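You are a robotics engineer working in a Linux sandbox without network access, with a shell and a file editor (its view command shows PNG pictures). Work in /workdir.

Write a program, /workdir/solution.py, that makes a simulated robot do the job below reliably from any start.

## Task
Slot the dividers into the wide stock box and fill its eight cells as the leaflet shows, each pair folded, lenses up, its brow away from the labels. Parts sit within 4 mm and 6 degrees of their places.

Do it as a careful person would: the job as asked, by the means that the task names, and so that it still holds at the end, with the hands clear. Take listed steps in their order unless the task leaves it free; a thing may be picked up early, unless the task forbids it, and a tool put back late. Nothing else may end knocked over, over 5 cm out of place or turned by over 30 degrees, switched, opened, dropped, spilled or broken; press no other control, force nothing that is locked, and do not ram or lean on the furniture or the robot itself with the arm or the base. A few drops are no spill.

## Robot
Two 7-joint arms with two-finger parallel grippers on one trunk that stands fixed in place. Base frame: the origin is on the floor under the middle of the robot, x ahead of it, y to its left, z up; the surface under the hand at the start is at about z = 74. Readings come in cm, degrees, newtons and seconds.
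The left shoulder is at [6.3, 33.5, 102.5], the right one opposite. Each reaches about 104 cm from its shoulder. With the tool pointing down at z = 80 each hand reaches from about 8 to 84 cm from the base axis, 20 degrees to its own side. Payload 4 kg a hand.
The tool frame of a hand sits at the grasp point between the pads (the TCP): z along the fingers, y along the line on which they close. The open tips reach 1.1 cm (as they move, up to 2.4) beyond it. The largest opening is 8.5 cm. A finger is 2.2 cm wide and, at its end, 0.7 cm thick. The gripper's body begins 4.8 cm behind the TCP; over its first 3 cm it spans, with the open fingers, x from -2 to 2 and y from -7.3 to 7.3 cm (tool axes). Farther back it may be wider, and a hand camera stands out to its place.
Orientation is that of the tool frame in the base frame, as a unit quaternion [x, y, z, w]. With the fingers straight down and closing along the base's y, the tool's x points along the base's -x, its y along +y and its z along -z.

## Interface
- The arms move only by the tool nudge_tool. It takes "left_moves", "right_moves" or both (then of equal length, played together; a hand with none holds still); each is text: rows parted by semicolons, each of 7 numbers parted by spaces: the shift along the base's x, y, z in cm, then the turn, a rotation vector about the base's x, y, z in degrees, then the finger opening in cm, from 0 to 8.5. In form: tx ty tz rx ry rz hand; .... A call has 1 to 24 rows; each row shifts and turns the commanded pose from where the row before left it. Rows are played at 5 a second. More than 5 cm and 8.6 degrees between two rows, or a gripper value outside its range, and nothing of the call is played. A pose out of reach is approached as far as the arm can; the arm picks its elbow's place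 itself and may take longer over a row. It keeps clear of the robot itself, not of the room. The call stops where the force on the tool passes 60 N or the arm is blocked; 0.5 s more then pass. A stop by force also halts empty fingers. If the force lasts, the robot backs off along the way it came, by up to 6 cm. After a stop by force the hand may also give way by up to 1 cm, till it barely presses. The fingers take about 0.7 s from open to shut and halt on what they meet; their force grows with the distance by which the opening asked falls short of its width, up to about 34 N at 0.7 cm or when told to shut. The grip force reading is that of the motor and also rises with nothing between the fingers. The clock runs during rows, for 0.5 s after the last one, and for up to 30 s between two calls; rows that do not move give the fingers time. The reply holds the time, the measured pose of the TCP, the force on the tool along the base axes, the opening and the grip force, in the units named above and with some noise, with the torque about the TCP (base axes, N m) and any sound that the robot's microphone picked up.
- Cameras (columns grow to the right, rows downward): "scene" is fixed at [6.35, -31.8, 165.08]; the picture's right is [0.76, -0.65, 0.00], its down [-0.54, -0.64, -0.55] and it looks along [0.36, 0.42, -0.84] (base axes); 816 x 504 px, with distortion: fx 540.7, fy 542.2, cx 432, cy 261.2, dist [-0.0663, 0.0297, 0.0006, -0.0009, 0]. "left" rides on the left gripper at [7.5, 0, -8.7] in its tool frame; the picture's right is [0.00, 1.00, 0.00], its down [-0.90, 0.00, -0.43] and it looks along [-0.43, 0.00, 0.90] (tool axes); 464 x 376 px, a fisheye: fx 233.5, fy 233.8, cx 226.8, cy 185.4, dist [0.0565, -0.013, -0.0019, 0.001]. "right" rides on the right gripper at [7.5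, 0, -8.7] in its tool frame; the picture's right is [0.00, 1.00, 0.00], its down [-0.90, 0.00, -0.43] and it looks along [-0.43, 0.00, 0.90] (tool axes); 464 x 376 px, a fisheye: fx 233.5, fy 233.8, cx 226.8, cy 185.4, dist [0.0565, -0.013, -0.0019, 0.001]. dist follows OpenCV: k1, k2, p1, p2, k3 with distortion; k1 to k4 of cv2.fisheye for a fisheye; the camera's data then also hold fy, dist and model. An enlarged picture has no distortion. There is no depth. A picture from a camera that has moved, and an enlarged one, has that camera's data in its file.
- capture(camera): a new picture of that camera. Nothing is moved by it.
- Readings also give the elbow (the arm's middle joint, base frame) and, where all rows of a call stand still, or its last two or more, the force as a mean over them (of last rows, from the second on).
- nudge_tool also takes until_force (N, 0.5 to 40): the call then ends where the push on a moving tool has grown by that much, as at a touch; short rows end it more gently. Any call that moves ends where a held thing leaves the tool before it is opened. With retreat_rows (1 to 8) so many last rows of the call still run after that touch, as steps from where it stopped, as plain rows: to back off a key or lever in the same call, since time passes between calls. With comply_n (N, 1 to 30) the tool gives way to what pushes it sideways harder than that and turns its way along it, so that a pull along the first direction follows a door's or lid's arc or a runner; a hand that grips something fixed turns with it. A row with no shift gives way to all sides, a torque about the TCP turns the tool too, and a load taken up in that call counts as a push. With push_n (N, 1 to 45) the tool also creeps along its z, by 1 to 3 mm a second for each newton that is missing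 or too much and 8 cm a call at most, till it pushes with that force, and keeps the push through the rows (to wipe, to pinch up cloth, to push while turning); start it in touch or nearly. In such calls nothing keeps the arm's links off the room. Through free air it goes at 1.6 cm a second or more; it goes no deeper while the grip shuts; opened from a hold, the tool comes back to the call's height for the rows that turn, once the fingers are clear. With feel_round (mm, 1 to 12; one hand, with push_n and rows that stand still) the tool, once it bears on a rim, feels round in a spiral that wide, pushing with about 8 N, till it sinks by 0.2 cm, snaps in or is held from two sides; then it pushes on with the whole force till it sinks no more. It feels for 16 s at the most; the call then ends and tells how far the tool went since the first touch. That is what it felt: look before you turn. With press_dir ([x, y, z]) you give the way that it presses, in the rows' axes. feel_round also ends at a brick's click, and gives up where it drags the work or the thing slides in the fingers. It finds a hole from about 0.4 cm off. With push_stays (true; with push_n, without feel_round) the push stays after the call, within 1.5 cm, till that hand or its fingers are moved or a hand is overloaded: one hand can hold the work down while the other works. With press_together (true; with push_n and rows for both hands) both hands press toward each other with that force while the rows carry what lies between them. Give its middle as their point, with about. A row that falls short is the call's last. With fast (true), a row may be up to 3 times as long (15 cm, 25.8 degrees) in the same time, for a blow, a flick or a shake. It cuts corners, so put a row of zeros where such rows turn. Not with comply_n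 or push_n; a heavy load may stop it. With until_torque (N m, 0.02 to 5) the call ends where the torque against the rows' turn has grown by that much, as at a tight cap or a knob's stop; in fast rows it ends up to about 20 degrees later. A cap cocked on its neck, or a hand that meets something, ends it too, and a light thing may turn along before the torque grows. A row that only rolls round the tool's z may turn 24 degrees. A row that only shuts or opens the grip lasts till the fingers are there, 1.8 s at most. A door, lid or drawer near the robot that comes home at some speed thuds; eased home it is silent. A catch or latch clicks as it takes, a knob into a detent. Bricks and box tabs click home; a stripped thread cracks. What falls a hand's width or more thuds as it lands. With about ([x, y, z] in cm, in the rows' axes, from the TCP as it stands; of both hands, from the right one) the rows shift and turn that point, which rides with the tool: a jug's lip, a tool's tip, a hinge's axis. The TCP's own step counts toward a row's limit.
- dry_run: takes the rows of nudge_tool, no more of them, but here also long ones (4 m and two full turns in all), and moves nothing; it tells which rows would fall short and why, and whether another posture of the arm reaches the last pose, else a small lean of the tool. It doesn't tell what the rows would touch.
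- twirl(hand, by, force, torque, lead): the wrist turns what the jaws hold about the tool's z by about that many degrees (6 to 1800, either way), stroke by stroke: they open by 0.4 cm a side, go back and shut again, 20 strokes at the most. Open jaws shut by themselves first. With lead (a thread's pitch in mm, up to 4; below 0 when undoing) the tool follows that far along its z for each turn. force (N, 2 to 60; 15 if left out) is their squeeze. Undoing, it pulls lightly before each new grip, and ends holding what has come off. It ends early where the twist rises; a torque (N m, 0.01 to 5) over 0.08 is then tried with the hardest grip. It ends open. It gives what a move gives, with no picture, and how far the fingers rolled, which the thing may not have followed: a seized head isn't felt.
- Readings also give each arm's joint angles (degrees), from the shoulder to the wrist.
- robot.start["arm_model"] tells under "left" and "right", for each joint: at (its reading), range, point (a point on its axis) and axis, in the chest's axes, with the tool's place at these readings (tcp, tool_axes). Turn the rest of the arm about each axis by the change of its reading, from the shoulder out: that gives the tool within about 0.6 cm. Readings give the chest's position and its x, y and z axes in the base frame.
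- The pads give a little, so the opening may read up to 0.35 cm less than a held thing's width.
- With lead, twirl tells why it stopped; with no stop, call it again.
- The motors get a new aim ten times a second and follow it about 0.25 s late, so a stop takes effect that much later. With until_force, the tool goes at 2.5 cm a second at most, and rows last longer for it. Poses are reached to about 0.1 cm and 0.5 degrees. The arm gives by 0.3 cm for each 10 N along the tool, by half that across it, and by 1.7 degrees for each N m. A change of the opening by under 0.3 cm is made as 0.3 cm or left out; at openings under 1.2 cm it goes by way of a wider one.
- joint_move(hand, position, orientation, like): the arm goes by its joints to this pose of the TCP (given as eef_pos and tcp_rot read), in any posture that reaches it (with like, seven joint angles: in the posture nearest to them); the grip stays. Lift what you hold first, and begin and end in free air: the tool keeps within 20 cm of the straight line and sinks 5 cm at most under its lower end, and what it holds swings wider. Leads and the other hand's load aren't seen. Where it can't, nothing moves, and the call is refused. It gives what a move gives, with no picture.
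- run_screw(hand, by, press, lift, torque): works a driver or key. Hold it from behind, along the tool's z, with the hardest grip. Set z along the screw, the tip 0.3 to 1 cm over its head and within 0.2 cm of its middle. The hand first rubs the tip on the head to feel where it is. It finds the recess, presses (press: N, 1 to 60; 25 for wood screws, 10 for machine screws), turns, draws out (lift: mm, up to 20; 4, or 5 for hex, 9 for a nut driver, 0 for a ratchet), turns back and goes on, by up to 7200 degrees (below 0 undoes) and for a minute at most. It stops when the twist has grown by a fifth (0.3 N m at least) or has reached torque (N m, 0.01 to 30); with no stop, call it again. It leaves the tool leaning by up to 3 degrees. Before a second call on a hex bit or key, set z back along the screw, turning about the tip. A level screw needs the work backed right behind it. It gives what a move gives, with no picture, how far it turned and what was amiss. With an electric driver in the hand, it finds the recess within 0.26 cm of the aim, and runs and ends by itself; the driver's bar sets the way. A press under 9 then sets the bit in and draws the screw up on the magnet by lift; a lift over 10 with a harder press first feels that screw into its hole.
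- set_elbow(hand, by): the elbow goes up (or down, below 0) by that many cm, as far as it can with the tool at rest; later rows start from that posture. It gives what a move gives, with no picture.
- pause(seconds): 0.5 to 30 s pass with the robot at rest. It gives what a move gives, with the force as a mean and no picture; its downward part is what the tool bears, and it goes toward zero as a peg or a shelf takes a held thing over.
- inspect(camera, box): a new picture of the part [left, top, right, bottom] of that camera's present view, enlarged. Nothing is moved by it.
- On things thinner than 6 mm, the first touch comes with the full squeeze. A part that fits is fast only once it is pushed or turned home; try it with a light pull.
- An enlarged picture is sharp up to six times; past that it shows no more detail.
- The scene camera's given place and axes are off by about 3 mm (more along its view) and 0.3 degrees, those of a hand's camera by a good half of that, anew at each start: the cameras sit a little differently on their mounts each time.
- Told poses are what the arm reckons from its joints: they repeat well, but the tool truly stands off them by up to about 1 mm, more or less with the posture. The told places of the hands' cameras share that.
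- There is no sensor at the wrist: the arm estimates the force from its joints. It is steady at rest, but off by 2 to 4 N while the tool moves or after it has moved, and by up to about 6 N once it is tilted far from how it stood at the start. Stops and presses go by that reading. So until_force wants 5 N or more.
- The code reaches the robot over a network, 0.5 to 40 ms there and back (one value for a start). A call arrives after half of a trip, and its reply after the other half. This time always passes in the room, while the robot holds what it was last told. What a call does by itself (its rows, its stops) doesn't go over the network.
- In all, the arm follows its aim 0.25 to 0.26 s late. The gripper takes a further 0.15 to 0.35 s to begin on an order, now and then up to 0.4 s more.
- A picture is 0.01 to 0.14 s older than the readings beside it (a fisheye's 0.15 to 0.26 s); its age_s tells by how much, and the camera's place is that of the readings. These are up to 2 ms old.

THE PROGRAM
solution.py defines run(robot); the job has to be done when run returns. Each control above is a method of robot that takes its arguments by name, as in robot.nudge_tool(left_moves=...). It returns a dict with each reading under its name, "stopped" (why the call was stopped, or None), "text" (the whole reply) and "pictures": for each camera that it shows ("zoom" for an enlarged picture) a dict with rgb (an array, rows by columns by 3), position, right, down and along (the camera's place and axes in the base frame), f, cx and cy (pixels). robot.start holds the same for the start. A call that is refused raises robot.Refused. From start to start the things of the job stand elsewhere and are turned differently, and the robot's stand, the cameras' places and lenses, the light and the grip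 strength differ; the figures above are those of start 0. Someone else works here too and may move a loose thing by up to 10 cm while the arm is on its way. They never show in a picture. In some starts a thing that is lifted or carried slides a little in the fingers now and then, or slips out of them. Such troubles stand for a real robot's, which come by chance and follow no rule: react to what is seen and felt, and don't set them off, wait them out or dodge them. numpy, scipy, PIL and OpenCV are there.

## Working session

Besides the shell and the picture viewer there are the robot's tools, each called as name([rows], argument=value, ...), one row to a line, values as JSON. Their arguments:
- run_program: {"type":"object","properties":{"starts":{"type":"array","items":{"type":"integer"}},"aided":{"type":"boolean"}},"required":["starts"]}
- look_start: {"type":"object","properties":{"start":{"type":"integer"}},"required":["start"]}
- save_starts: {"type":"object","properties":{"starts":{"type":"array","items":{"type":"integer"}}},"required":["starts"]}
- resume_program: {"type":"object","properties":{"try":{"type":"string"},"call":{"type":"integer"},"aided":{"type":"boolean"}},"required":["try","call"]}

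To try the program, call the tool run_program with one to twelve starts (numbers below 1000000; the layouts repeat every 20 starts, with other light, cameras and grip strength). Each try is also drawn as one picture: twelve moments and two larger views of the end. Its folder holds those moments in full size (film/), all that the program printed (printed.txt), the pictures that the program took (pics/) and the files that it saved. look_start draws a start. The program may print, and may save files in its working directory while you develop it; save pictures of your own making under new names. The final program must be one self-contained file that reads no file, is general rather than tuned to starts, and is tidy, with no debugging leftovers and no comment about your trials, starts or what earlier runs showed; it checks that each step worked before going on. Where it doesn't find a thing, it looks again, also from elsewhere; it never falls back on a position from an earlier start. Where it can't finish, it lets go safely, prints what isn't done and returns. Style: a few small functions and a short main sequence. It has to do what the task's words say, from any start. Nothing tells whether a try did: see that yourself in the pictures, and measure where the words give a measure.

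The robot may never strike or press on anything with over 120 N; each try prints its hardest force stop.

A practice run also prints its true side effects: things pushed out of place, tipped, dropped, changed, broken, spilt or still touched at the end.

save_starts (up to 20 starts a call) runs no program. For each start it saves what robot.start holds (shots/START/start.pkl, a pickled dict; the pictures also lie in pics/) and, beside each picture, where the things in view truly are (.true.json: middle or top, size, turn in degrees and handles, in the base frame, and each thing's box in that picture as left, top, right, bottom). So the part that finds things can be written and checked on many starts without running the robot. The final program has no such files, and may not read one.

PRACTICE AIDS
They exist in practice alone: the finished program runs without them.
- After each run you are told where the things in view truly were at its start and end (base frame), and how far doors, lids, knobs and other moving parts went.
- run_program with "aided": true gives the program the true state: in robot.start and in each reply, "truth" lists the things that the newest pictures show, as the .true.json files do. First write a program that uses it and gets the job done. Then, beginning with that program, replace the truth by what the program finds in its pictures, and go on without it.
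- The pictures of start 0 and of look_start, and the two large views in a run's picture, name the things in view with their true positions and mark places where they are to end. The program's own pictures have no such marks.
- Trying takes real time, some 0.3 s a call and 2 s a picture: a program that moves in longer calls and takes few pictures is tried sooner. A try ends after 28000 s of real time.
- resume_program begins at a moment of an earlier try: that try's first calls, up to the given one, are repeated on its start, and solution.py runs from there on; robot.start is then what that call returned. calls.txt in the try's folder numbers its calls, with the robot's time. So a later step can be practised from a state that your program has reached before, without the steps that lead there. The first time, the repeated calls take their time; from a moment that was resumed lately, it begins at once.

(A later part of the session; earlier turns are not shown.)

run_program(starts=[2,4,5,6,7,10,11,15,16,17,18,19], aided=true)

```text
start 2: the program ran to its end; ended at 148 s after 111 calls; force stops 0; side effects: none; picture: runs/013_start2/film.png
truly, at the start (base frame, cm): brown divider middle [38.0, -34.7, 77.0], turned 0.0 degrees; white divider middle [50.1, 3.7, 77.0], turned -90.0 degrees; brown divider middle [38.0, -38.2, 77.0], turned 0.0 degrees; white divider middle [53.2, 3.7, 77.0], turned -90.0 degrees; brown divider middle [38.0, -41.7, 77.0], turned 0.0 degrees; white divider middle [56.3, 3.7, 77.0], turned -90.0 degrees; red sunglasses middle [52.3, -23.1, 76.2], turned -94.0 degrees; yellow sunglasses middle [27.4, 30.5, 76.2], turned -94.0 degrees; green sunglasses middle [35.7, -23.1, 76.2], turned -96.0 degrees; blue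 sunglasses middle [44.0, 30.5, 76.2], turned -96.0 degrees; red reading glasses middle [52.4, 30.5, 76.2], turned -85.0 degrees; yellow reading glasses middle [44.1, -23.1, 76.2], turned -88.0 degrees; green reading glasses middle [35.8, 30.5, 76.2], turned -88.0 degrees; blue reading glasses middle [27.5, -23.1, 76.2], turned -85.0 degrees; right temple arm middle [52.8, 31.1, 75.7], turned to 87.6 degrees (shut 88.0, open 0.0); left temple arm middle [52.9, 30.1, 75.1], turned to 85.0 degrees (shut 85.0, open 0.0)
truly, at the end (base frame, cm): brown divider middle [35.5, 18.7, 77.4], turned 0.0 degrees; white divider middle [29.6, 3.7, 77.4], turned -90.0 degrees; brown divider middle [35.5, 3.8, 77.4], turned 0.0 degrees; white divider middle [53.2, 3.9, 77.0], turned -90.0 degrees; brown divider middle [35.5, -11.1, 77.4], turned 0.0 degrees; white divider middle [56.3, 3.7, 77.0], turned -90.0 degrees; red sunglasses middle [52.3, -23.1, 76.2], turned -94.0 degrees; yellow sunglasses middle [27.4, 30.5, 76.2], turned -94.0 degrees; green sunglasses middle [35.7, -23.1, 76.2], turned -96.0 degrees; blue sunglasses middle [44.0, 30.5, 76.2], turned -96.0 degrees; red reading glasses middle [52.4, 30.5, 76.2], turned -85.0 degrees; yellow reading glasses middle [44.1, -23.1, 76.2], turned -88.0 degrees; green reading glasses middle [35.8, 30.5, 76.2], turned -88.0 degrees; blue reading glasses middle [27.5, -23.1, 76.2], turned -85.0 degrees; stock box leaflet middle [72.6, -2.0, 87.3], turned -95.0 degrees; right temple arm middle [36.2, 31.1, 75.7], turned to 87.6 degrees (shut 88.0, open 0.0)
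truly, parts that move: right temple arm turns from 88 (shut) to 0 (open) degrees: 87.6 at the start, 87.6 to 87.6 on the way, 87.6 at the end; left temple arm turns from 85 (shut) to 0 (open) degrees: 85 at the start, 85 to 85 on the way, 85 at the end; right temple arm turns from 88 (shut) to 0 (open) degrees: 87.6 at the start, 87.6 to 87.6 on the way, 87.6 at the end; right temple arm turns from 88 (shut) to 0 (open) degrees: 87.6 at the start, 87.6 to 87.6 on the way, 87.6 at the end; right temple arm turns from 88 (shut) to 0 (open) degrees: 87.6 at the start, 87.6 to 87.6 on the way, 87.6 at the end; right temple arm turns from 88 (shut) to 0 (open) degrees: 87.6 at the start, 87.6 to 87.6 on the way, 87.6 at the end

start 4: the program ran to its end; ended at 352 s after 267 calls; force stops 0; side effects: none; picture: runs/013_start4/film.png
truly, at the start (base frame, cm): brown divider middle [54.9, -39.4, 77.0], turned 12.0 degrees; white divider middle [58.8, 0.7, 77.0], turned -78.0 degrees; brown divider middle [55.6, -42.8, 77.0], turned 12.0 degrees; white divider middle [61.8, 1.3, 77.0], turned -78.0 degrees; brown divider middle [56.4, -46.3, 77.0], turned 12.0 degrees; white divider middle [64.8, 2.0, 77.0], turned -78.0 degrees; red sunglasses middle [66.5, -25.1, 76.2], turned -82.0 degrees; yellow sunglasses middle [31.0, 22.2, 76.2], turned -82.0 degrees; green sunglasses middle [50.3, -28.5, 76.2], turned -84.0 degrees; blue sunglasses middle [47.2, 25.6, 76.2], turned -84.0 degrees; red reading glasses middle [69.5, 32.3, 75.3], turned -138.0 degrees; yellow reading glasses middle [58.4, -26.8, 76.2], turned -76.0 degrees; green reading glasses middle [39.2, 23.9, 76.2], turned -76.0 degrees; blue reading glasses middle [42.2, -30.2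, 76.2], turned -73.0 degrees; right temple arm middle [48.0, 26.2, 75.7], turned to 87.6 degrees (shut 88.0, open 0.0); right temple arm middle [58.8, -26.1, 75.7], turned to 87.6 degrees (shut 88.0, open 0.0)
truly, at the end (base frame, cm): brown divider middle [41.4, 12.4, 77.4], turned 12.0 degrees; white divider middle [38.7, -3.4, 77.4], turned -78.0 degrees; brown divider middle [44.5, -2.1, 77.4], turned 12.0 degrees; white divider middle [44.5, -2.2, 77.4], turned -78.0 degrees; brown divider middle [47.6, -16.7, 77.4], turned 12.0 degrees; white divider middle [50.3, -0.9, 77.4], turned -78.0 degrees; red sunglasses middle [34.4, 3.1, 76.6], turned -78.0 degrees; yellow sunglasses middle [40.2, 4.3, 76.6], turned -78.0 degrees; green sunglasses middle [45.9, 5.7, 76.6], turned -78.0 degrees; blue sunglasses middle [51.5, 6.9, 76.6], turned -78.0 degrees; red reading glasses middle [37.4, -11.5, 76.6], turned -78.0 degrees; yellow reading glasses middle [43.2, -10.2, 76.6], turned -78.0 degrees; green reading glasses middle [48.9, -9.0, 76.6], turned -78.0 degrees; blue reading glasses middle [54.7, -7.7, 76.6], turned -78.0 degrees; right temple arm middle [46.6, 6.4, 76.1], turned to 87.6 degrees (shut 88.0, open 0.0); left temple arm middle [46.8, 5.4, 75.5], turned to 85.0 degrees (shut 85.0, open 0.0)
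truly, parts that move: right temple arm turns from 88 (shut) to 0 (open) degrees: 87.6 at the start, 87.6 to 87.6 on the way, 87.6 at the end; right temple arm turns from 88 (shut) to 0 (open) degrees: 87.6 at the start, 87.6 to 87.6 on the way, 87.6 at the end; right temple arm turns from 88 (shut) to 0 (open) degrees: 87.6 at the start, 87.5 to 87.7 on the way, 87.6 at the end; left temple arm turns from 85 (shut) to 0 (open) degrees: 85 at the start, 84.9 to 85 on the way, 85 at the end; right temple arm turns from 88 (shut) to 0 (open) degrees: 87.6 at the start, 87.6 to 87.6 on the way, 87.6 at the end; right temple arm turns from 88 (shut) to 0 (open) degrees: 87.6 at the start, 87.6 to 87.6 on the way, 87.6 at the end; right temple arm turns from 88 (shut) to 0 (open) degrees: 87.6 at the start, 87.6 to 87.6 on the way, 87.6 at the end; right temple arm turns from 88 (shut) to 0 (open) degrees: 87.6 at the start, 87.6 to 87.6 on the way, 87.6 at the end

start 5: the program ran to its end; ended at 353 s after 266 calls; force stops 0; side effects: none; picture: runs/013_start5/film.png
truly, at the start (base frame, cm): brown divider middle [53.0, -44.7, 77.0], turned 0.0 degrees; white divider middle [65.1, -6.3, 77.0], turned -90.0 degrees; brown divider middle [53.0, -48.2, 77.0], turned 0.0 degrees; white divider middle [68.2, -6.3, 77.0], turned -90.0 degrees; brown divider middle [53.0, -51.7, 77.0], turned 0.0 degrees; white divider middle [71.3, -6.3, 77.0], turned -90.0 degrees; red sunglasses middle [67.3, -33.1, 76.2], turned -94.0 degrees; yellow sunglasses middle [42.4, 20.5, 76.2], turned -94.0 degrees; green sunglasses middle [50.7, -33.1, 76.2], turned -96.0 degrees; blue sunglasses middle [59.0, 20.5, 76.2], turned -96.0 degrees; red reading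 glasses middle [67.4, 20.5, 76.2], turned -85.0 degrees; yellow reading glasses middle [59.1, -33.1, 76.2], turned -88.0 degrees; green reading glasses middle [50.8, 20.5, 76.2], turned -88.0 degrees; blue reading glasses middle [42.5, -33.1, 76.2], turned -85.0 degrees; right temple arm middle [42.9, -32.5, 75.7], turned to 87.6 degrees (shut 88.0, open 0.0); left temple arm middle [43.0, -33.5, 75.1], turned to 85.0 degrees (shut 85.0, open 0.0)
truly, at the end (base frame, cm): brown divider middle [50.6, 8.9, 77.4], turned 0.0 degrees; white divider middle [44.6, -5.9, 77.4], turned -90.0 degrees; brown divider middle [50.5, -5.9, 77.4], turned 0.0 degrees; white divider middle [50.6, -5.9, 77.4], turned -90.0 degrees; brown divider middle [50.5, -20.8, 77.4], turned 0.0 degrees; white divider middle [56.5, -5.9, 77.4], turned -90.0 degrees; red sunglasses middle [41.7, 1.5, 76.6], turned -90.0 degrees; yellow sunglasses middle [47.5, 1.6, 76.6], turned -90.0 degrees; green sunglasses middle [53.5, 1.4, 76.6], turned -90.0 degrees; blue sunglasses middle [59.3, 1.5, 76.6], turned -90.0 degrees; red reading glasses middle [41.7, -13.4, 76.6], turned -90.0 degrees; yellow reading glasses middle [47.5, -13.4, 76.6], turned -90.0 degrees; green reading glasses middle [53.5, -13.4, 76.6], turned -90.0 degrees; blue reading glasses middle [59.4, -13.5, 76.6], turned -90.0 degrees; right temple arm middle [42.5, 2.0, 76.1], turned to 87.6 degrees (shut 88.0, open 0.0); left temple arm middle [42.3, -13.8, 75.5], turned to 85.0 degrees (shut 85.0, open 0.0)
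truly, parts that move: right temple arm turns from 88 (shut) to 0 (open) degrees: 87.6 at the start, 87.6 to 87.7 on the way, 87.6 at the end; left temple arm turns from 85 (shut) to 0 (open) degrees: 85 at the start, 84.9 to 85 on the way, 85 at the end; right temple arm turns from 88 (shut) to 0 (open) degrees: 87.6 at the start, 87.6 to 87.6 on the way, 87.6 at the end; right temple arm turns from 88 (shut) to 0 (open) degrees: 87.6 at the start, 87.6 to 87.6 on the way, 87.6 at the end; right temple arm turns from 88 (shut) to 0 (open) degrees: 87.6 at the start, 87.6 to 87.6 on the way, 87.6 at the end; right temple arm turns from 88 (shut) to 0 (open) degrees: 87.6 at the start, 87.6 to 87.6 on the way, 87.6 at the end

start 6: the program ran to its end; ended at 82 s after 53 calls; force stops 0; side effects: none; picture: runs/013_start6/film.png
truly, at the start (base frame, cm): brown divider middle [48.0, -34.7, 77.0], turned 0.0 degrees; white divider middle [60.1, 3.7, 77.0], turned -90.0 degrees; brown divider middle [48.0, -38.2, 77.0], turned 0.0 degrees; white divider middle [63.2, 3.7, 77.0], turned -90.0 degrees; brown divider middle [48.0, -41.7, 77.0], turned 0.0 degrees; white divider middle [66.3, 3.7, 77.0], turned -90.0 degrees; red sunglasses middle [62.3, -23.1, 76.2], turned -94.0 degrees; yellow sunglasses middle [37.4, 30.5, 76.2], turned -94.0 degrees; green sunglasses middle [45.7, -23.1, 76.2], turned -96.0 degrees; blue sunglasses middle [54.0, 30.5, 76.2], turned -96.0 degrees; red reading glasses middle [62.4, 30.5, 76.2], turned -85.0 degrees; yellow reading glasses middle [54.1, -23.1, 76.2], turned -88.0 degrees; green reading glasses middle [45.8, 30.5, 76.2], turned -88.0 degrees; blue reading glasses middle [37.5, -23.1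, 76.2], turned -85.0 degrees; right temple arm middle [46.3, 31.1, 75.7], turned to 87.6 degrees (shut 88.0, open 0.0); left temple arm middle [46.3, 30.1, 75.1], turned to 85.0 degrees (shut 85.0, open 0.0)
truly, at the end (base frame, cm): brown divider middle [45.7, 18.6, 78.8], turned 0.0 degrees; white divider middle [60.1, 3.7, 77.0], turned -90.0 degrees; brown divider middle [48.0, -38.2, 77.0], turned 0.0 degrees; white divider middle [63.2, 3.7, 77.0], turned -90.0 degrees; brown divider middle [48.0, -41.7, 77.0], turned 0.0 degrees; white divider middle [66.3, 3.7, 77.0], turned -90.0 degrees; red sunglasses middle [62.3, -23.1, 76.2], turned -94.0 degrees; yellow sunglasses middle [37.4, 30.5, 76.2], turned -94.0 degrees; green sunglasses middle [45.7, -23.1, 76.2], turned -96.0 degrees; blue sunglasses middle [54.0, 30.5, 76.2], turned -96.0 degrees; red reading glasses middle [62.4, 30.5, 76.2], turned -85.0 degrees; yellow reading glasses middle [54.1, -23.1, 76.2], turned -88.0 degrees; green reading glasses middle [45.8, 30.5, 76.2], turned -88.0 degrees; blue reading glasses middle [37.5, -23.1, 76.2], turned -85.0 degrees; left temple arm middle [46.3, 30.1, 75.1], turned to 85.0 degrees (shut 85.0, open 0.0); right temple arm middle [46.3, 31.1, 75.7], turned to 87.6 degrees (shut 88.0, open 0.0)
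truly, parts that move: right temple arm turns from 88 (shut) to 0 (open) degrees: 87.6 at the start, 87.6 to 87.6 on the way, 87.6 at the end; left temple arm turns from 85 (shut) to 0 (open) degrees: 85 at the start, 85 to 85 on the way, 85 at the end; right temple arm turns from 88 (shut) to 0 (open) degrees: 87.6 at the start, 87.6 to 87.6 on the way, 87.6 at the end; right temple arm turns from 88 (shut) to 0 (open) degrees: 87.6 at the start, 87.6 to 87.6 on the way, 87.6 at the end; right temple arm turns from 88 (shut) to 0 (open) degrees: 87.6 at the start, 87.6 to 87.6 on the way, 87.6 at the end

start 7: the program ran to its end; ended at 229 s after 169 calls; force stops 0; side effects: none; picture: runs/013_start7/film.png
truly, at the start (base frame, cm): brown divider middle [48.0, -29.7, 77.0], turned 0.0 degrees; white divider middle [60.1, 8.7, 77.0], turned -90.0 degrees; brown divider middle [48.0, -33.2, 77.0], turned 0.0 degrees; white divider middle [63.2, 8.7, 77.0], turned -90.0 degrees; brown divider middle [48.0, -36.7, 77.0], turned 0.0 degrees; white divider middle [66.3, 8.7, 77.0], turned -90.0 degrees; red sunglasses middle [62.3, -18.1, 76.2], turned -94.0 degrees; yellow sunglasses middle [37.4, 35.5, 76.2], turned -94.0 degrees; green sunglasses middle [45.7, -18.1, 76.2], turned -96.0 degrees; blue sunglasses middle [54.0, 35.5, 76.2], turned -96.0 degrees; red reading glasses middle [62.4, 35.5, 76.2], turned -85.0 degrees; yellow reading glasses middle [54.1, -18.1, 76.2], turned -88.0 degrees; green reading glasses middle [45.8, 35.5, 76.2], turned -88.0 degrees; blue reading glasses middle [37.5, -18.1, 76.2], turned -85.0 degrees; right temple arm middle [54.6, -17.5, 75.7], turned to 87.6 degrees (shut 88.0, open 0.0);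 left temple arm middle [54.6, -18.5, 75.1], turned to 85.0 degrees (shut 85.0, open 0.0)
truly, at the end (base frame, cm): brown divider middle [45.5, 23.5, 77.4], turned 0.0 degrees; white divider middle [39.6, 8.6, 77.4], turned -90.0 degrees; brown divider middle [45.5, 8.6, 77.4], turned 0.0 degrees; white divider middle [45.5, 8.6, 77.4], turned -90.0 degrees; brown divider middle [45.5, -6.3, 77.4], turned 0.0 degrees; white divider middle [51.5, 8.6, 77.4], turned -90.0 degrees; red sunglasses middle [62.3, -18.1, 76.2], turned -94.0 degrees; yellow sunglasses middle [39.0, 38.5, 76.2], turned -81.0 degrees; green sunglasses middle [48.4, 16.0, 76.6], turned -90.0 degrees; blue sunglasses middle [54.4, 16.0, 76.6], turned -89.0 degrees; red reading glasses middle [62.3, 35.5, 76.2], turned -85.0 degrees; yellow reading glasses middle [54.1, -18.1, 76.2], turned -88.0 degrees; green reading glasses middle [45.7, 35.5, 76.2], turned -88.0 degrees; blue reading glasses middle [37.5, -18.1, 76.2], turned -85.0 degrees; right temple arm middle [39.7, 39.2, 75.7], turned to 87.6 degrees (shut 88.0, open 0.0); left temple arm middle [39.9, 38.2, 75.1], turned to 85.0 degrees (shut 85.0, open 0.0)
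truly, parts that move: right temple arm turns from 88 (shut) to 0 (open) degrees: 87.6 at the start, 87.6 to 87.7 on the way, 87.6 at the end; left temple arm turns from 85 (shut) to 0 (open) degrees: 85 at the start, 84.9 to 85.1 on the way, 85 at the end; right temple arm turns from 88 (shut) to 0 (open) degrees: 87.6 at the start, 87.6 to 87.6 on the way, 87.6 at the end; right temple arm turns from 88 (shut) to 0 (open) degrees: 87.6 at the start, 87.6 to 87.6 on the way, 87.6 at the end

start 10: the program ran to its end; ended at 342 s after 265 calls; force stops 0; side effects: none; picture: runs/013_start10/film.png
truly, at the start (base frame, cm): brown divider middle [48.0, -39.7, 77.0], turned 0.0 degrees; white divider middle [60.1, -1.3, 77.0], turned -90.0 degrees; brown divider middle [48.0, -43.2, 77.0], turned 0.0 degrees; white divider middle [63.2, -1.3, 77.0], turned -90.0 degrees; brown divider middle [48.0, -46.7, 77.0], turned 0.0 degrees; white divider middle [66.3, -1.3, 77.0], turned -90.0 degrees; red sunglasses middle [62.3, -28.1, 76.2], turned -94.0 degrees; yellow sunglasses middle [37.4, 25.5, 76.2], turned -94.0 degrees; green sunglasses middle [45.7, -28.1, 76.2], turned -96.0 degrees; blue sunglasses middle [54.0, 25.5, 76.2], turned -96.0 degrees; red reading glasses middle [71.9, 25.0, 75.3], turned 37.0 degrees; yellow reading glasses middle [54.1, -28.1, 76.2], turned -88.0 degrees; green reading glasses middle [45.8, 25.5, 76.2], turned -88.0 degrees; blue reading glasses middle [37.5, -28.1, 76.2], turned -85.0 degrees; right temple arm middle [54.6, -27.5, 75.7], turned to 87.6 degrees (shut 88.0, open 0.0); left temple arm middle [54.6, -28.5, 75.1], turned to 85.0 degrees (shut 85.0, open 0.0)
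truly, at the end (base frame, cm): brown divider middle [45.4, 13.7, 77.4], turned 0.0 degrees; white divider middle [39.5, -1.2, 77.4], turned -90.0 degrees; brown divider middle [45.5, -1.2, 77.4], turned 0.0 degrees; white divider middle [45.5, -1.2, 77.4], turned -90.0 degrees; brown divider middle [45.5, -16.1, 77.4], turned 0.0 degrees; white divider middle [51.3, -1.2, 77.4], turned -90.0 degrees; red sunglasses middle [36.1, 6.3, 76.6], turned -90.0 degrees; yellow sunglasses middle [41.9, 6.2, 76.6], turned -90.0 degrees; green sunglasses middle [48.5, 6.1, 76.6], turned -90.0 degrees; blue sunglasses middle [54.3, 6.2, 76.6], turned -90.0 degrees; red reading glasses middle [36.7, -8.8, 76.6], turned -90.0 degrees; yellow reading glasses middle [42.6, -8.8, 76.6], turned -90.0 degrees; green reading glasses middle [44.8, 26.4, 76.4], turned -77.0 degrees; blue reading glasses middle [54.4, -8.7, 76.6], turned -90.0 degrees; right temple arm middle [44.4, 26.8, 75.7], turned to 87.6 degrees (shut 88.0, open 0.0); left temple arm middle [44.1, 25.7, 75.5], turned to 85.0 degrees (shut 85.0, open 0.0)
truly, parts that move: right temple arm turns from 88 (shut) to 0 (open) degrees: 87.6 at the start, 87.5 to 87.7 on the way, 87.6 at the end; left temple arm turns from 85 (shut) to 0 (open) degrees: 85 at the start, 84.9 to 85 on the way, 85 at the end; right temple arm turns from 88 (shut) to 0 (open) degrees: 87.6 at the start, 87.6 to 87.6 on the way, 87.6 at the end; right temple arm turns from 88 (shut) to 0 (open) degrees: 87.6 at the start, 87.6 to 87.6 on the way, 87.6 at the end; right temple arm turns from 88 (shut) to 0 (open) degrees: 87.6 at the start, 87.6 to 87.6 on the way, 87.6 at the end; right temple arm turns from 88 (shut) to 0 (open) degrees: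 87.7 at the start, 87.7 to 87.7 on the way, 87.7 at the end; right temple arm turns from 88 (shut) to 0 (open) degrees: 87.6 at the start, 87.6 to 87.6 on the way, 87.6 at the end; right temple arm turns from 88 (shut) to 0 (open) degrees: 87.7 at the start, 87.7 to 87.7 on the way, 87.7 at the end

start 11: the program ran to its end; ended at 71 s after 45 calls; force stops 0; side effects: none; picture: runs/013_start11/film.png
truly, at the start (base frame, cm): brown divider middle [58.0, -24.7, 77.0], turned 0.0 degrees; white divider middle [70.1, 13.7, 77.0], turned -90.0 degrees; brown divider middle [58.0, -28.2, 77.0], turned 0.0 degrees; white divider middle [73.2, 13.7, 77.0], turned -90.0 degrees; brown divider middle [58.0, -31.7, 77.0], turned 0.0 degrees; white divider middle [76.3, 13.7, 77.0], turned -90.0 degrees; red sunglasses middle [72.3, -13.1, 76.2], turned -94.0 degrees; yellow sunglasses middle [47.4, 40.5, 76.2], turned -94.0 degrees; green sunglasses middle [55.7, -13.1, 76.2], turned -96.0 degrees; blue sunglasses middle [64.0, 40.5, 76.2], turned -96.0 degrees; red reading glasses middle [82.7, 38.0, 75.3], turned 11.0 degrees; yellow reading glasses middle [64.1, -13.1, 76.2], turned -88.0 degrees; green reading glasses middle [55.8, 40.5, 76.2], turned -88.0 degrees; blue reading glasses middle [47.5, -13.1, 76.2], turned -85.0 degrees; right temple arm middle [47.9, -12.5, 75.7], turned to 87.6 degrees (shut 88.0, open 0.0); left temple arm middle [48.0, -13.5, 75.1], turned to 85.0 degrees (shut 85.0, open 0.0)
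truly, at the end (base frame, cm): brown divider middle [57.9, -24.8, 77.0], turned 0.0 degrees; white divider middle [70.1, 13.7, 77.0], turned -90.0 degrees; brown divider middle [58.0, -28.2, 77.0], turned 0.0 degrees; white divider middle [73.2, 13.7, 77.0], turned -90.0 degrees; brown divider middle [58.0, -31.7, 77.0], turned 0.0 degrees; white divider middle [76.3, 13.7, 77.0], turned -90.0 degrees; red sunglasses middle [72.3, -13.1, 76.2], turned -94.0 degrees; yellow sunglasses middle [47.4, 40.5, 76.2], turned -94.0 degrees; green sunglasses middle [55.7, -13.1, 76.2], turned -96.0 degrees; blue sunglasses middle [64.0, 40.5, 76.2], turned -96.0 degrees; red reading glasses middle [82.7, 38.0, 75.3], turned 11.0 degrees; yellow reading glasses middle [64.1, -13.1, 76.2], turned -88.0 degrees; green reading glasses middle [55.8, 40.5, 76.2], turned -88.0 degrees; blue reading glasses middle [47.5, -13.1, 76.2], turned -85.0 degrees; right temple arm middle [47.9, -12.5, 75.7], turned to 87.6 degrees (shut 88.0, open 0.0); left temple arm middle [48.0, -13.5, 75.1], turned to 85.0 degrees (shut 85.0, open 0.0)
truly, parts that move: right temple arm turns from 88 (shut) to 0 (open) degrees: 87.6 at the start, 87.6 to 87.6 on the way, 87.6 at the end; left temple arm turns from 85 (shut) to 0 (open) degrees: 85 at the start, 85 to 85 on the way, 85 at the end; left temple arm turns from 85 (shut) to 0 (open) degrees: 85 at the start, 85 to 85 on the way, 85 at the end; left temple arm turns from 85 (shut) to 0 (open) degrees: 85 at the start, 85 to 85 on the way, 85 at the end

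start 15: the program ran to its end; ended at 358 s after 266 calls; force stops 0; side effects: none; picture: runs/013_start15/film.png
truly, at the start (base frame, cm): brown divider middle [59.9, -44.4, 77.0], turned 12.0 degrees; white divider middle [63.8, -4.3, 77.0], turned -78.0 degrees; brown divider middle [60.7, -47.8, 77.0], turned 12.0 degrees; white divider middle [66.8, -3.7, 77.0], turned -78.0 degrees; brown divider middle [61.4, -51.2, 77.0], turned 12.0 degrees; white divider middle [69.8, -3.0, 77.0], turned -78.0 degrees; red sunglasses middle [71.5, -30.1, 76.2], turned -82.0 degrees; yellow sunglasses middle [36.0, 17.2, 76.2], turned -82.0 degrees; green sunglasses middle [55.3, -33.5, 76.2], turned -84.0 degrees; blue sunglasses middle [52.2, 20.6, 76.2], turned -84.0 degrees; red reading glasses middle [72.7, 21.4, 75.3], turned -109.0 degrees; yellow reading glasses middle [63.4, -31.8, 76.2], turned -76.0 degrees; green reading glasses middle [44.2, 18.9, 76.2], turned -76.0 degrees; blue reading glasses middle [47.2, -35.2, 76.2], turned -73.0 degrees; right temple arm middle [53.0, 21.3, 75.7], turned to 87.6 degrees (shut 88.0, open 0.0); left temple arm middle [53.1, 20.3, 75.1], turned to 85.0 degrees (shut 85.0, open 0.0)
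truly, at the end (base frame, cm): brown divider middle [46.3, 7.2, 77.4], turned 12.0 degrees; white divider middle [43.6, -8.6, 77.4], turned -78.0 degrees; brown divider middle [49.4, -7.4, 77.4], turned 12.0 degrees; white divider middle [49.5, -7.4, 77.4], turned -78.0 degrees; brown divider middle [52.6, -21.9, 77.4], turned 12.0 degrees; white divider middle [55.2, -6.1, 77.4], turned -78.0 degrees; red sunglasses middle [39.2, -2.1, 76.6], turned -78.0 degrees; yellow sunglasses middle [45.3, -0.7, 76.6], turned -76.0 degrees; green sunglasses middle [50.8, 0.3, 76.6], turned -78.0 degrees; blue sunglasses middle [56.5, 1.6, 76.6], turned -77.0 degrees; red reading glasses middle [42.4, -16.5, 76.6], turned -78.0 degrees; yellow reading glasses middle [48.2, -15.4, 76.6], turned -78.0 degrees; green reading glasses middle [53.9, -14.0, 76.6], turned -77.0 degrees; blue reading glasses middle [59.7, -12.9, 76.6], turned -78.0 degrees; left temple arm middle [43.0, -16.8, 75.5], turned to 85.0 degrees (shut 85.0, open 0.0); right temple arm middle [45.9, 0.0, 76.1], turned to 87.6 degrees (shut 88.0, open 0.0)
truly, parts that move: right temple arm turns from 88 (shut) to 0 (open) degrees: 87.6 at the start, 87.6 to 87.7 on the way, 87.6 at the end; left temple arm turns from 85 (shut) to 0 (open) degrees: 85 at the start, 84.9 to 85 on the way, 85 at the end; right temple arm turns from 88 (shut) to 0 (open) degrees: 87.6 at the start, 87.6 to 87.6 on the way, 87.6 at the end; right temple arm turns from 88 (shut) to 0 (open) degrees: 87.6 at the start, 87.6 to 87.6 on the way, 87.6 at the end; right temple arm turns from 88 (shut) to 0 (open) degrees: 87.6 at the start, 87.6 to 87.6 on the way, 87.6 at the end; right temple arm turns from 88 (shut) to 0 (open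) degrees: 87.6 at the start, 87.6 to 87.6 on the way, 87.6 at the end; right temple arm turns from 88 (shut) to 0 (open) degrees: 87.6 at the start, 87.6 to 87.6 on the way, 87.6 at the end; right temple arm turns from 88 (shut) to 0 (open) degrees: 87.6 at the start, 87.6 to 87.6 on the way, 87.6 at the end

start 16: the program ran to its end; ended at 355 s after 269 calls; force stops 0; side effects: none; picture: runs/013_start16/film.png
truly, at the start (base frame, cm): brown divider middle [58.0, -34.7, 77.0], turned 0.0 degrees; white divider middle [70.1, 3.7, 77.0], turned -90.0 degrees; brown divider middle [58.0, -38.2, 77.0], turned 0.0 degrees; white divider middle [73.2, 3.7, 77.0], turned -90.0 degrees; brown divider middle [58.0, -41.7, 77.0], turned 0.0 degrees; white divider middle [76.3, 3.7, 77.0], turned -90.0 degrees; red sunglasses middle [72.3, -23.1, 76.2], turned -94.0 degrees; yellow sunglasses middle [47.4, 30.5, 76.2], turned -94.0 degrees; green sunglasses middle [55.7, -23.1, 76.2], turned -96.0 degrees; blue sunglasses middle [64.0, 30.5, 76.2], turned -96.0 degrees; red reading glasses middle [72.4, 30.5, 76.2], turned -85.0 degrees; yellow reading glasses middle [64.1, -23.1, 76.2], turned -88.0 degrees; green reading glasses middle [55.8, 30.5, 76.2], turned -88.0 degrees; blue reading glasses middle [47.5, -23.1, 76.2], turned -85.0 degrees; right temple arm middle [47.9, -22.5, 75.7], turned to 87.6 degrees (shut 88.0, open 0.0); left temple arm middle [48.0, -23.5, 75.1], turned to 85.0 degrees (shut 85.0, open 0.0)
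truly, at the end (base frame, cm): brown divider middle [55.6, 18.7, 77.4], turned 0.0 degrees; white divider middle [49.7, 3.8, 77.4], turned -90.0 degrees; brown divider middle [55.6, 3.8, 77.4], turned 0.0 degrees; white divider middle [55.7, 3.8, 77.4], turned -90.0 degrees; brown divider middle [55.7, -11.1, 77.4], turned 0.0 degrees; white divider middle [61.6, 3.8, 77.4], turned -90.0 degrees; red sunglasses middle [46.8, 11.2, 76.6], turned -89.0 degrees; yellow sunglasses middle [52.6, 11.2, 76.6], turned -90.0 degrees; green sunglasses middle [58.6, 11.3, 76.6], turned -90.0 degrees; blue sunglasses middle [64.4, 11.3, 76.6], turned -90.0 degrees; red reading glasses middle [46.7, -3.7, 76.6], turned -90.0 degrees; yellow reading glasses middle [52.6, -3.7, 76.6], turned -90.0 degrees; green reading glasses middle [58.5, -3.7, 76.6], turned -90.0 degrees; blue reading glasses middle [64.5, -3.7, 76.6], turned -90.0 degrees; right temple arm middle [53.4, 11.7, 76.1], turned to 87.6 degrees (shut 88.0, open 0.0)
truly, parts that move: right temple arm turns from 88 (shut) to 0 (open) degrees: 87.6 at the start, 87.5 to 87.7 on the way, 87.6 at the end; left temple arm turns from 85 (shut) to 0 (open) degrees: 85 at the start, 84.9 to 85 on the way, 85 at the end; right temple arm turns from 88 (shut) to 0 (open) degrees: 87.6 at the start, 87.6 to 87.6 on the way, 87.6 at the end; right temple arm turns from 88 (shut) to 0 (open) degrees: 87.6 at the start, 87.6 to 87.6 on the way, 87.6 at the end; right temple arm turns from 88 (shut) to 0 (open) degrees: 87.6 at the start, 87.6 to 87.6 on the way, 87.6 at the end; right temple arm turns from 88 (shut) to 0 (open) degrees: 87.6 at the start, 87.6 to 87.6 on the way, 87.6 at the end; right temple arm turns from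 88 (shut) to 0 (open) degrees: 87.6 at the start, 87.6 to 87.6 on the way, 87.6 at the end; right temple arm turns from 88 (shut) to 0 (open) degrees: 87.6 at the start, 87.6 to 87.6 on the way, 87.6 at the end

start 17: the program ran to its end; ended at 324 s after 250 calls; force stops 0; side effects: none; picture: runs/013_start17/film.png
truly, at the start (base frame, cm): brown divider middle [48.0, -39.7, 77.0], turned 0.0 degrees; white divider middle [60.1, -1.3, 77.0], turned -90.0 degrees; brown divider middle [48.0, -43.2, 77.0], turned 0.0 degrees; white divider middle [63.2, -1.3, 77.0], turned -90.0 degrees; brown divider middle [48.0, -46.7, 77.0], turned 0.0 degrees; white divider middle [66.3, -1.3, 77.0], turned -90.0 degrees; red sunglasses middle [62.3, -28.1, 76.2], turned -94.0 degrees; yellow sunglasses middle [37.4, 25.5, 76.2], turned -94.0 degrees; green sunglasses middle [45.7, -28.1, 76.2], turned -96.0 degrees; blue sunglasses middle [54.0, 25.5, 76.2], turned -96.0 degrees; red reading glasses middle [71.0, 31.4, 75.5], turned -104.0 degrees; yellow reading glasses middle [54.1, -28.1, 76.2], turned -88.0 degrees; green reading glasses middle [45.8, 25.5, 76.2], turned -88.0 degrees; blue reading glasses middle [37.5, -28.1, 76.2], turned -85.0 degrees; right temple arm middle [46.3, 26.1, 75.7], turned to 87.6 degrees (shut 88.0, open 0.0); left temple arm middle [46.3, 25.1, 75.1], turned to 85.0 degrees (shut 85.0, open 0.0)
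truly, at the end (base frame, cm): brown divider middle [45.5, 13.8, 77.4], turned 0.0 degrees; white divider middle [39.6, -1.1, 77.4], turned -90.0 degrees; brown divider middle [45.5, -1.1, 77.4], turned 0.0 degrees; white divider middle [45.6, -1.0, 77.4], turned -90.0 degrees; brown divider middle [45.5, -15.9, 77.4], turned 0.0 degrees; white divider middle [51.4, -1.1, 77.4], turned -90.0 degrees; red sunglasses middle [36.6, 6.3, 76.6], turned -90.0 degrees; yellow sunglasses middle [42.5, 6.3, 76.6], turned -90.0 degrees; green sunglasses middle [48.4, 6.2, 76.6], turned -90.0 degrees; blue sunglasses middle [54.3, 6.3, 76.6], turned -90.0 degrees; red reading glasses middle [71.0, 31.4, 75.5], turned -104.0 degrees; yellow reading glasses middle [42.6, -8.5, 76.6], turned -90.0 degrees; green reading glasses middle [48.4, -8.6, 76.6], turned -90.0 degrees; blue reading glasses middle [54.3, -8.7, 76.6], turned -90.0 degrees; right temple arm middle [43.3, 6.8, 76.1], turned to 87.6 degrees (shut 88.0, open 0.0); left temple arm middle [70.1, 31.1, 74.6], turned to 85.0 degrees (shut 85.0, open 0.0)
truly, parts that move: right temple arm turns from 88 (shut) to 0 (open) degrees: 87.6 at the start, 87.6 to 87.7 on the way, 87.6 at the end; left temple arm turns from 85 (shut) to 0 (open) degrees: 85 at the start, 84.9 to 85 on the way, 85 at the end; right temple arm turns from 88 (shut) to 0 (open) degrees: 87.6 at the start, 87.6 to 87.6 on the way, 87.6 at the end; right temple arm turns from 88 (shut) to 0 (open) degrees: 87.6 at the start, 87.6 to 87.6 on the way, 87.6 at the end; right temple arm turns from 88 (shut) to 0 (open) degrees: 87.6 at the start, 87.6 to 87.6 on the way, 87.6 at the end; right temple arm turns from 88 (shut) to 0 (open) degrees: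 87.6 at the start, 87.6 to 87.6 on the way, 87.6 at the end; right temple arm turns from 88 (shut) to 0 (open) degrees: 87.6 at the start, 87.6 to 87.6 on the way, 87.6 at the end

start 18: the program ran to its end; ended at 201 s after 153 calls; force stops 0; side effects: none; picture: runs/013_start18/film.png
truly, at the start (base frame, cm): brown divider middle [43.0, -29.7, 77.0], turned 0.0 degrees; white divider middle [55.1, 8.7, 77.0], turned -90.0 degrees; brown divider middle [43.0, -33.2, 77.0], turned 0.0 degrees; white divider middle [58.2, 8.7, 77.0], turned -90.0 degrees; brown divider middle [43.0, -36.7, 77.0], turned 0.0 degrees; white divider middle [61.3, 8.7, 77.0], turned -90.0 degrees; red sunglasses middle [57.3, -18.1, 76.2], turned -94.0 degrees; yellow sunglasses middle [32.4, 35.5, 76.2], turned -94.0 degrees; green sunglasses middle [40.7, -18.1, 76.2], turned -96.0 degrees; blue sunglasses middle [49.0, 35.5, 76.2], turned -96.0 degrees; red reading glasses middle [65.9, 36.5, 75.6], turned -130.0 degrees; yellow reading glasses middle [49.1, -18.1, 76.2], turned -88.0 degrees; green reading glasses middle [40.8, 35.5, 76.2], turned -88.0 degrees; blue reading glasses middle [32.5, -18.1, 76.2], turned -85.0 degrees; right temple arm middle [49.6, -17.5, 75.7], turned to 87.6 degrees (shut 88.0, open 0.0); left temple arm middle [49.6, -18.5, 75.1], turned to 85.0 degrees (shut 85.0, open 0.0)
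truly, at the end (base frame, cm): brown divider middle [40.5, 23.7, 77.4], turned 0.0 degrees; white divider middle [34.7, 8.8, 77.4], turned -90.0 degrees; brown divider middle [40.6, 8.9, 77.4], turned 0.0 degrees; white divider middle [40.6, 8.9, 77.4], turned -90.0 degrees; brown divider middle [40.6, -6.0, 77.4], turned 0.0 degrees; white divider middle [46.5, 8.9, 77.4], turned -90.0 degrees; red sunglasses middle [57.3, -18.1, 76.2], turned -94.0 degrees; yellow sunglasses middle [32.4, 35.5, 76.2], turned -94.0 degrees; green sunglasses middle [41.7, -16.4, 76.2], turned -85.0 degrees; blue sunglasses middle [49.3, 16.3, 76.6], turned -90.0 degrees; red reading glasses middle [65.9, 36.5, 75.6], turned -130.0 degrees; yellow reading glasses middle [49.1, -18.1, 76.2], turned -88.0 degrees; green reading glasses middle [40.7, 35.5, 76.2], turned -88.0 degrees; blue reading glasses middle [32.5, -18.1, 76.2], turned -85.0 degrees; right temple arm middle [42.5, -15.8, 75.7], turned to 87.6 degrees (shut 88.0, open 0.0); left temple arm middle [42.6, -16.7, 75.1], turned to 85.0 degrees (shut 85.0, open 0.0)
truly, parts that move: right temple arm turns from 88 (shut) to 0 (open) degrees: 87.6 at the start, 87.6 to 87.7 on the way, 87.6 at the end; left temple arm turns from 85 (shut) to 0 (open) degrees: 85 at the start, 84.9 to 85.1 on the way, 85 at the end; right temple arm turns from 88 (shut) to 0 (open) degrees: 87.6 at the start, 87.6 to 87.6 on the way, 87.6 at the end; right temple arm turns from 88 (shut) to 0 (open) degrees: 87.6 at the start, 87.6 to 87.6 on the way, 87.6 at the end; right temple arm turns from 88 (shut) to 0 (open) degrees: 87.6 at the start, 87.6 to 87.6 on the way, 87.6 at the end; right temple arm turns from 88 (shut) to 0 (open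) degrees: 87.6 at the start, 87.6 to 87.6 on the way, 87.6 at the end; right temple arm turns from 88 (shut) to 0 (open) degrees: 87.6 at the start, 87.6 to 87.6 on the way, 87.6 at the end

start 19: the program ran to its end; ended at 361 s after 271 calls; force stops 0; side effects: none; picture: runs/013_start19/film.png
truly, at the start (base frame, cm): brown divider middle [53.0, -29.7, 77.0], turned 0.0 degrees; white divider middle [65.1, 8.7, 77.0], turned -90.0 degrees; brown divider middle [53.0, -33.2, 77.0], turned 0.0 degrees; white divider middle [68.2, 8.7, 77.0], turned -90.0 degrees; brown divider middle [53.0, -36.7, 77.0], turned 0.0 degrees; white divider middle [71.3, 8.7, 77.0], turned -90.0 degrees; red sunglasses middle [67.3, -18.1, 76.2], turned -94.0 degrees; yellow sunglasses middle [42.4, 35.5, 76.2], turned -94.0 degrees; green sunglasses middle [50.7, -18.1, 76.2], turned -96.0 degrees; blue sunglasses middle [59.0, 35.5, 76.2], turned -96.0 degrees; red reading glasses middle [67.4, 35.5, 76.2], turned -85.0 degrees; yellow reading glasses middle [59.1, -18.1, 76.2], turned -88.0 degrees; green reading glasses middle [50.8, 35.5, 76.2], turned -88.0 degrees; blue reading glasses middle [42.5, -18.1, 76.2], turned -85.0 degrees; right temple arm middle [59.6, -17.5, 75.7], turned to 87.6 degrees (shut 88.0, open 0.0); right temple arm middle [42.9, -17.5, 75.7], turned to 87.6 degrees (shut 88.0, open 0.0)
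truly, at the end (base frame, cm): brown divider middle [50.5, 23.8, 77.4], turned 0.0 degrees; white divider middle [44.7, 8.8, 77.4], turned -90.0 degrees; brown divider middle [50.5, 8.9, 77.4], turned 0.0 degrees; white divider middle [50.5, 8.9, 77.4], turned -90.0 degrees; brown divider middle [50.5, -6.0, 77.4], turned 0.0 degrees; white divider middle [56.4, 8.9, 77.4], turned -90.0 degrees; red sunglasses middle [41.7, 16.2, 76.6], turned -89.0 degrees; yellow sunglasses middle [47.6, 16.2, 76.6], turned -90.0 degrees; green sunglasses middle [53.5, 16.3, 76.6], turned -90.0 degrees; blue sunglasses middle [59.3, 16.4, 76.6], turned -90.0 degrees; red reading glasses middle [41.6, 1.3, 76.6], turned -90.0 degrees; yellow reading glasses middle [47.6, 1.4, 76.6], turned -90.0 degrees; green reading glasses middle [53.3, 1.4, 76.6], turned -90.0 degrees; blue reading glasses middle [59.3, 1.4, 76.6], turned -90.0 degrees; right temple arm middle [48.4, 16.8, 76.1], turned to 87.6 degrees (shut 88.0, open 0.0); right temple arm middle [54.3, 16.9, 76.1], turned to 87.6 degrees (shut 88.0, open 0.0)
truly, parts that move: right temple arm turns from 88 (shut) to 0 (open) degrees: 87.6 at the start, 87.6 to 87.6 on the way, 87.6 at the end; right temple arm turns from 88 (shut) to 0 (open) degrees: 87.6 at the start, 87.6 to 87.6 on the way, 87.6 at the end; right temple arm turns from 88 (shut) to 0 (open) degrees: 87.6 at the start, 87.5 to 87.7 on the way, 87.6 at the end; left temple arm turns from 85 (shut) to 0 (open) degrees: 85 at the start, 84.9 to 85 on the way, 85 at the end; right temple arm turns from 88 (shut) to 0 (open) degrees: 87.7 at the start, 87.7 to 87.7 on the way, 87.7 at the end; right temple arm turns from 88 (shut) to 0 (open) degrees: 87.6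 at the start, 87.6 to 87.6 on the way, 87.6 at the end; right temple arm turns from 88 (shut) to 0 (open) degrees: 87.6 at the start, 87.6 to 87.6 on the way, 87.6 at the end; right temple arm turns from 88 (shut) to 0 (open) degrees: 87.6 at the start, 87.6 to 87.6 on the way, 87.6 at the end
```

```bash
cd /workdir; for d in runs/013_*; do echo "== $d"; grep -v "elbow .*->" $d/out.txt | cut -c1-170; done
```

```text
== runs/013_start10
box [45.5 -1.3] 0.0
  SLID carried [ 0.    0.02 -0.61] ([45.6, 13.6, 82.7], 0.0, 0, [80.6, 84.9]) w 0.27 F [0.7, 0.4, 0.0] J [63, 44, 13, 78, 4, 50, -57] el [20, -7, 133] 
brown divider right dz 0.57 err [0. 0. 0.] 0 w 0.27 F [0.9, 0.5, 1.1] J [64, 48, 13, 81, 4, 42, -58] el [21, -5, 130] stopped
  SLID lifted [-0.   -0.16 -0.4 ] yaw 1.1 ([37.4, 25.3, 82.3], -93.0, 21, [80.1, 84.5]) w 5.00 F [-0.3, 2.7, -1.0] J [32, 22, 16, 128, 10, 34, -22] el [20, 25, 142] 
  SLID carried [ 0.05 -0.15 -0.42] yaw 1.2 ([42.6, 6.0, 82.1], -89.0, 22, [79.9, 84.4]) w 5.00 F [-0.1, 2.1, -0.2] J [48, 35, 12, 100, 3, 53, -40] el [23, 15, 137] 
yellow sunglasses left dz 0.04 err [-0.6  0.   0. ] yaw -90.0 5 w 4.96 F [-1.3, 1.9, 4.5] J [47, 41, 11, 103, 3, 44, -40] el [25, 13, 
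  SLID carried [ 0.46 -0.16  0.22] yaw 2.9 ([37.1, 6.1, 82.8], -87.0, 0, [82.0, 83.6]) w 4.87 F [1.6, -0.5, -0.7] J [69, 37, 28, 101, -38, 43, -19] el [16, -9, 136] 
red sunglasses right dz 2.83 err [-0.5  0.1  0. ] yaw -90.0 5 w 4.87 F [0.5, -1.9, 1.8] J [69, 40, 26, 103, -41, 38, -20] el [16, -8
  !!STOP left [44.33 28.41 84.47] [44.29664566 28.43698939 84.4562952 ] w 3.76 F [-0.2, 1.6, -1.2] J [29, 29, 18, 113, 4, 42, -18] el [24, 23, 139] stopped in row 4 (left
  SLID lifted [-0.95  0.95 -6.21] yaw 11.0 ([44.8, 26.4, 76.4], -77.0, 65, [74.4, 78.4]) w 3.76 F [-0.2, 1.6, -1.2] J [29, 29, 18, 113, 4, 42, -18] el [24, 23, 139] stopp
  SLID carried [-0.95  0.95 -6.21] yaw 11.0 ([44.8, 26.4, 76.4], -77.0, 65, [74.4, 78.4]) w 3.76 F [-0.2, 1.6, -1.2] J [29, 29, 18, 113, 4, 42, -18] el [24, 23, 139] stop
  LOST green reading glasses ([44.8, 26.4, 76.4], -77.0, 66, [74.4, 78.4])
  SKIP tilted green reading glasses ([44.8, 26.4, 76.4], -77.0, 66, [74.4, 78.4])
real 585 10:49:31 elbow 35
== runs/013_start11
  view out of reach right -100 75.15302463434236 -145.32228322799727
  view out of reach right 0 71.92455185817984 -42.65768913378375
box [55.5 13.7] 0.0
  !!STOP left [ 51.4  -24.73  86.13] [ 51.37883429 -24.7         86.31822198] w 0.00 F [1.5, -1.6, -0.6] J [58, 64, 5, 36, 8, 73, -58] el [26, 1, 121] stopped in row 4 (l
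  SLID lifted [-0.09 -0.03 -6.09] ([57.9, -24.8, 77.0], 0.0, 7, [74.9, 79.1]) w 0.00 F [1.5, -1.6, -0.6] J [58, 64, 5, 36, 8, 73, -58] el [26, 1, 121] stopped in row 4 (l
  SLID carried [-0.09 -0.03 -6.09] ([57.9, -24.8, 77.0], 0.0, 7, [74.9, 79.1]) w 0.00 F [1.5, -1.6, -0.6] J [58, 64, 5, 36, 8, 73, -58] el [26, 1, 121] stopped in row 4 (
  LOST brown divider [([57.9, -24.8, 77.0], 0.0, 7, [74.9, 79.1]), ([58.0, -28.2, 77.0], 0.0, 0, [74.9, 79.1]), ([58.0, -31.7, 77.0], 0.0, 0, [74.9, 79.1])]
ABORT
real 106 10:49:34 elbow 28
== runs/013_start15
box [49.5 -7.3] 12.0
  SLID carried [ 0.04 -0.04 -0.54] ([46.4, 7.3, 82.7], 12.0, 0, [80.5, 84.8]) w 0.28 F [0.5, -0.4, 0.4] J [62, 38, 18, 92, -3, 39, -34] el [19, -10, 135] 
brown divider right dz 0.55 err [-0.  -0.1  0. ] 0 w 0.28 F [-1.8, -0.3, 1.8] J [60, 43, 16, 95, -4, 32, -34] el [21, -8, 133] stop
  box moved [49.5 -7.3] -> ([49.5, -7.5, 76.6], -78.0, 0, [74.9, 78.4])
yellow sunglasses left dz -0.01 err [0.3 0.1 0. ] yaw -76.0 5 w 4.93 F [-0.6, -0.4, 2.8] J [50, 48, 10, 87, 0, 56, -54] el [27, 10, 
real 641 10:48:18 elbow 47
== runs/013_start16
box [55.5  3.7] 0.0
  SLID carried [ 0.05 -0.09 -0.41] ([55.7, 18.5, 82.9], 0.0, 1, [80.7, 85.1]) w 0.26 F [-0.6, 0.2, 0.4] J [62, 59, 30, 49, -16, 65, -42] el [24, -1, 124] 
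brown divider right dz 0.46 err [0.1 0.1 0. ] 0 w 0.26 F [-1.0, -0.9, 2.3] J [62, 63, 29, 52, -16, 59, -43] el [24, 0, 121] stop
  SLID carried [-0.04 -0.01 -0.36] ([49.6, 3.7, 83.0], -90.0, 4, [79.8, 86.2]) w 0.26 F [-0.7, -1.7, -0.4] J [22, 37, -9, 92, -11, 43, 68] el [30, 24, 136] 
real 609 10:49:34 elbow 34
== runs/013_start17
box [45.5 -1.3] 0.0
brown divider right dz 2.50 err [0.1 0.  0. ] 0 w 0.28 F [-0.9, -0.9, -1.5] J [51, 29, 30, 123, -23, 19, -4] el [20, -17, 139] s
  SLID carried [ 0.25 -0.24  0.16] yaw 1.8 ([42.8, -8.8, 82.7], -88.0, 2, [81.6, 83.7]) w 4.83 F [0.9, -1.6, -0.7] J [55, 33, 35, 112, -44, 44, 8] el [20, -14, 138] 
  SKIP tilted red reading glasses ([71.0, 31.4, 75.5], -104.0, 66, [73.5, 77.5])
real 590 10:48:17 elbow 34
== runs/013_start18
box [40.5  8.7] 0.0
  touch on pick w 5.80 F [0.0, -0.5, -1.4] J [62, 59, 8, 60, 0, 71, -52] el [23, 1, 124] stopped in row 4 (left hand): the force on the tool changed by as much as was ask
  MISSED w 1.60 F [-0.5, -0.4, 10.9] J [63, 59, 9, 59, 1, 72, -52] el [23, 1, 124] 
  !!STOP left [ 39.69 -15.06  88.62] [ 40.17 -15.2   90.24] w 5.75 F [-0.7, 0.0, -0.5] J [62, 52, 9, 55, 1, 82, -50] el [22, 4, 128] 
ABORT
real 367 10:48:56 elbow 31
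== runs/013_start19
box [50.5  8.7] 0.0
brown divider right dz -0.01 err [0.  0.3 0. ] 0 w 0.27 F [0.0, -2.0, 5.7] J [65, 64, 22, 49, -8, 60, -53] el [22, 1, 121] 
  box moved [50.5  8.7] -> ([50.4, 8.9, 76.6], -90.0, 0, [74.9, 78.4])
  box moved [50.5  9. ] -> ([50.5, 8.8, 76.6], -90.0, 0, [74.9, 78.4])
  MOVED(close) blue sunglasses ([59.0, 35.5, 76.2], -96.0, 5, [74.8, 77.6]) ([62.1, 37.2, 76.2], -101.0, 5, [74.8, 77.6])
real 616 10:49:32 elbow 31
== runs/013_start2
box [35.5  3.7] 0.0
  !!STOP right [53.18  6.12 86.26] [53.2         6.07883429 86.31822198] w 0.00 F [-0.8, 1.4, 0.1] J [26, 46, -14, 76, -3, 50, 56] el [33, -20, 132] stopped in row 4 (rig
  SLID lifted [ 0.14 -0.05 -6.24] ([53.2, 3.9, 77.0], -90.0, 0, [74.9, 79.1]) w 0.00 F [-0.8, 1.4, 0.1] J [26, 46, -14, 76, -3, 50, 56] el [33, -20, 132] stopped in row 4
  SLID carried [ 0.14 -0.05 -6.24] ([53.2, 3.9, 77.0], -90.0, 0, [74.9, 79.1]) w 0.00 F [-0.8, 1.4, 0.1] J [26, 46, -14, 76, -3, 50, 56] el [33, -20, 132] stopped in row 
  LOST white divider [([29.6, 3.7, 77.4], -90.0, 0, [75.3, 79.5]), ([53.2, 3.9, 77.0], -90.0, 0, [74.9, 79.1]), ([56.3, 3.7, 77.0], -90.0, 0, [74.9, 79.1])]
ABORT
real 254 10:48:54 elbow 35
== runs/013_start4
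box [44.5 -2.4] 12.0
real 636 10:48:18 elbow 42
== runs/013_start5
box [50.5 -6.3] 0.0
brown divider right dz -0.02 err [0.  0.3 0. ] 0 w 0.29 F [-0.8, -0.5, 5.3] J [61, 49, 20, 84, -6, 40, -44] el [22, -6, 130] 
  box moved [50.5 -6.3] -> ([50.5, -6.0, 76.6], -90.0, 0, [74.9, 78.4])
real 655 10:48:17 elbow 39
== runs/013_start6
box [45.5  3.7] 0.0
brown divider right dz 1.38 err [0.2 0.  1.4] 7 w 0.32 F [-0.9, -0.2, -0.1] J [72, 54, 26, 70, -10, 51, -51] el [17, -1, 127] st
ABORT
real 129 10:48:52 elbow 34
== runs/013_start7
box [45.5  8.7] 0.0
  SLID lifted [-0.15 -0.06 -0.31] ([66.4, 8.6, 83.0], -90.0, 3, [80.1, 85.9]) w 0.27 F [-0.7, -3.1, -1.2] J [10, 55, -18, 57, 1, 64, 70] el [40, 28, 127] 
  SLID carried [-0.11 -0.11 -0.29] ([51.5, 8.5, 83.0], -90.0, 3, [79.9, 86.1]) w 0.27 F [-0.9, -1.9, -0.3] J [10, 38, -20, 93, -2, 44, 67] el [32, 29, 136] 
  touch on pick w 5.83 F [-1.4, -1.7, 3.0] J [17, 30, 20, 134, 7, 17, -2] el [26, 27, 139] stopped in row 4 (left hand): the force on the tool changed by as much as was a
  MISSED w 1.49 F [1.0, -3.1, 12.0] J [19, 29, 22, 134, 7, 17, -3] el [26, 27, 139] 
  !!STOP left [36.35 38.29 89.04] [36.89 38.29 89.84] w 5.72 F [-0.7, -1.0, -0.6] J [21, 14, 23, 127, 10, 39, -2] el [16, 30, 143] 
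ABORT
real 410 10:48:55 elbow 33
```

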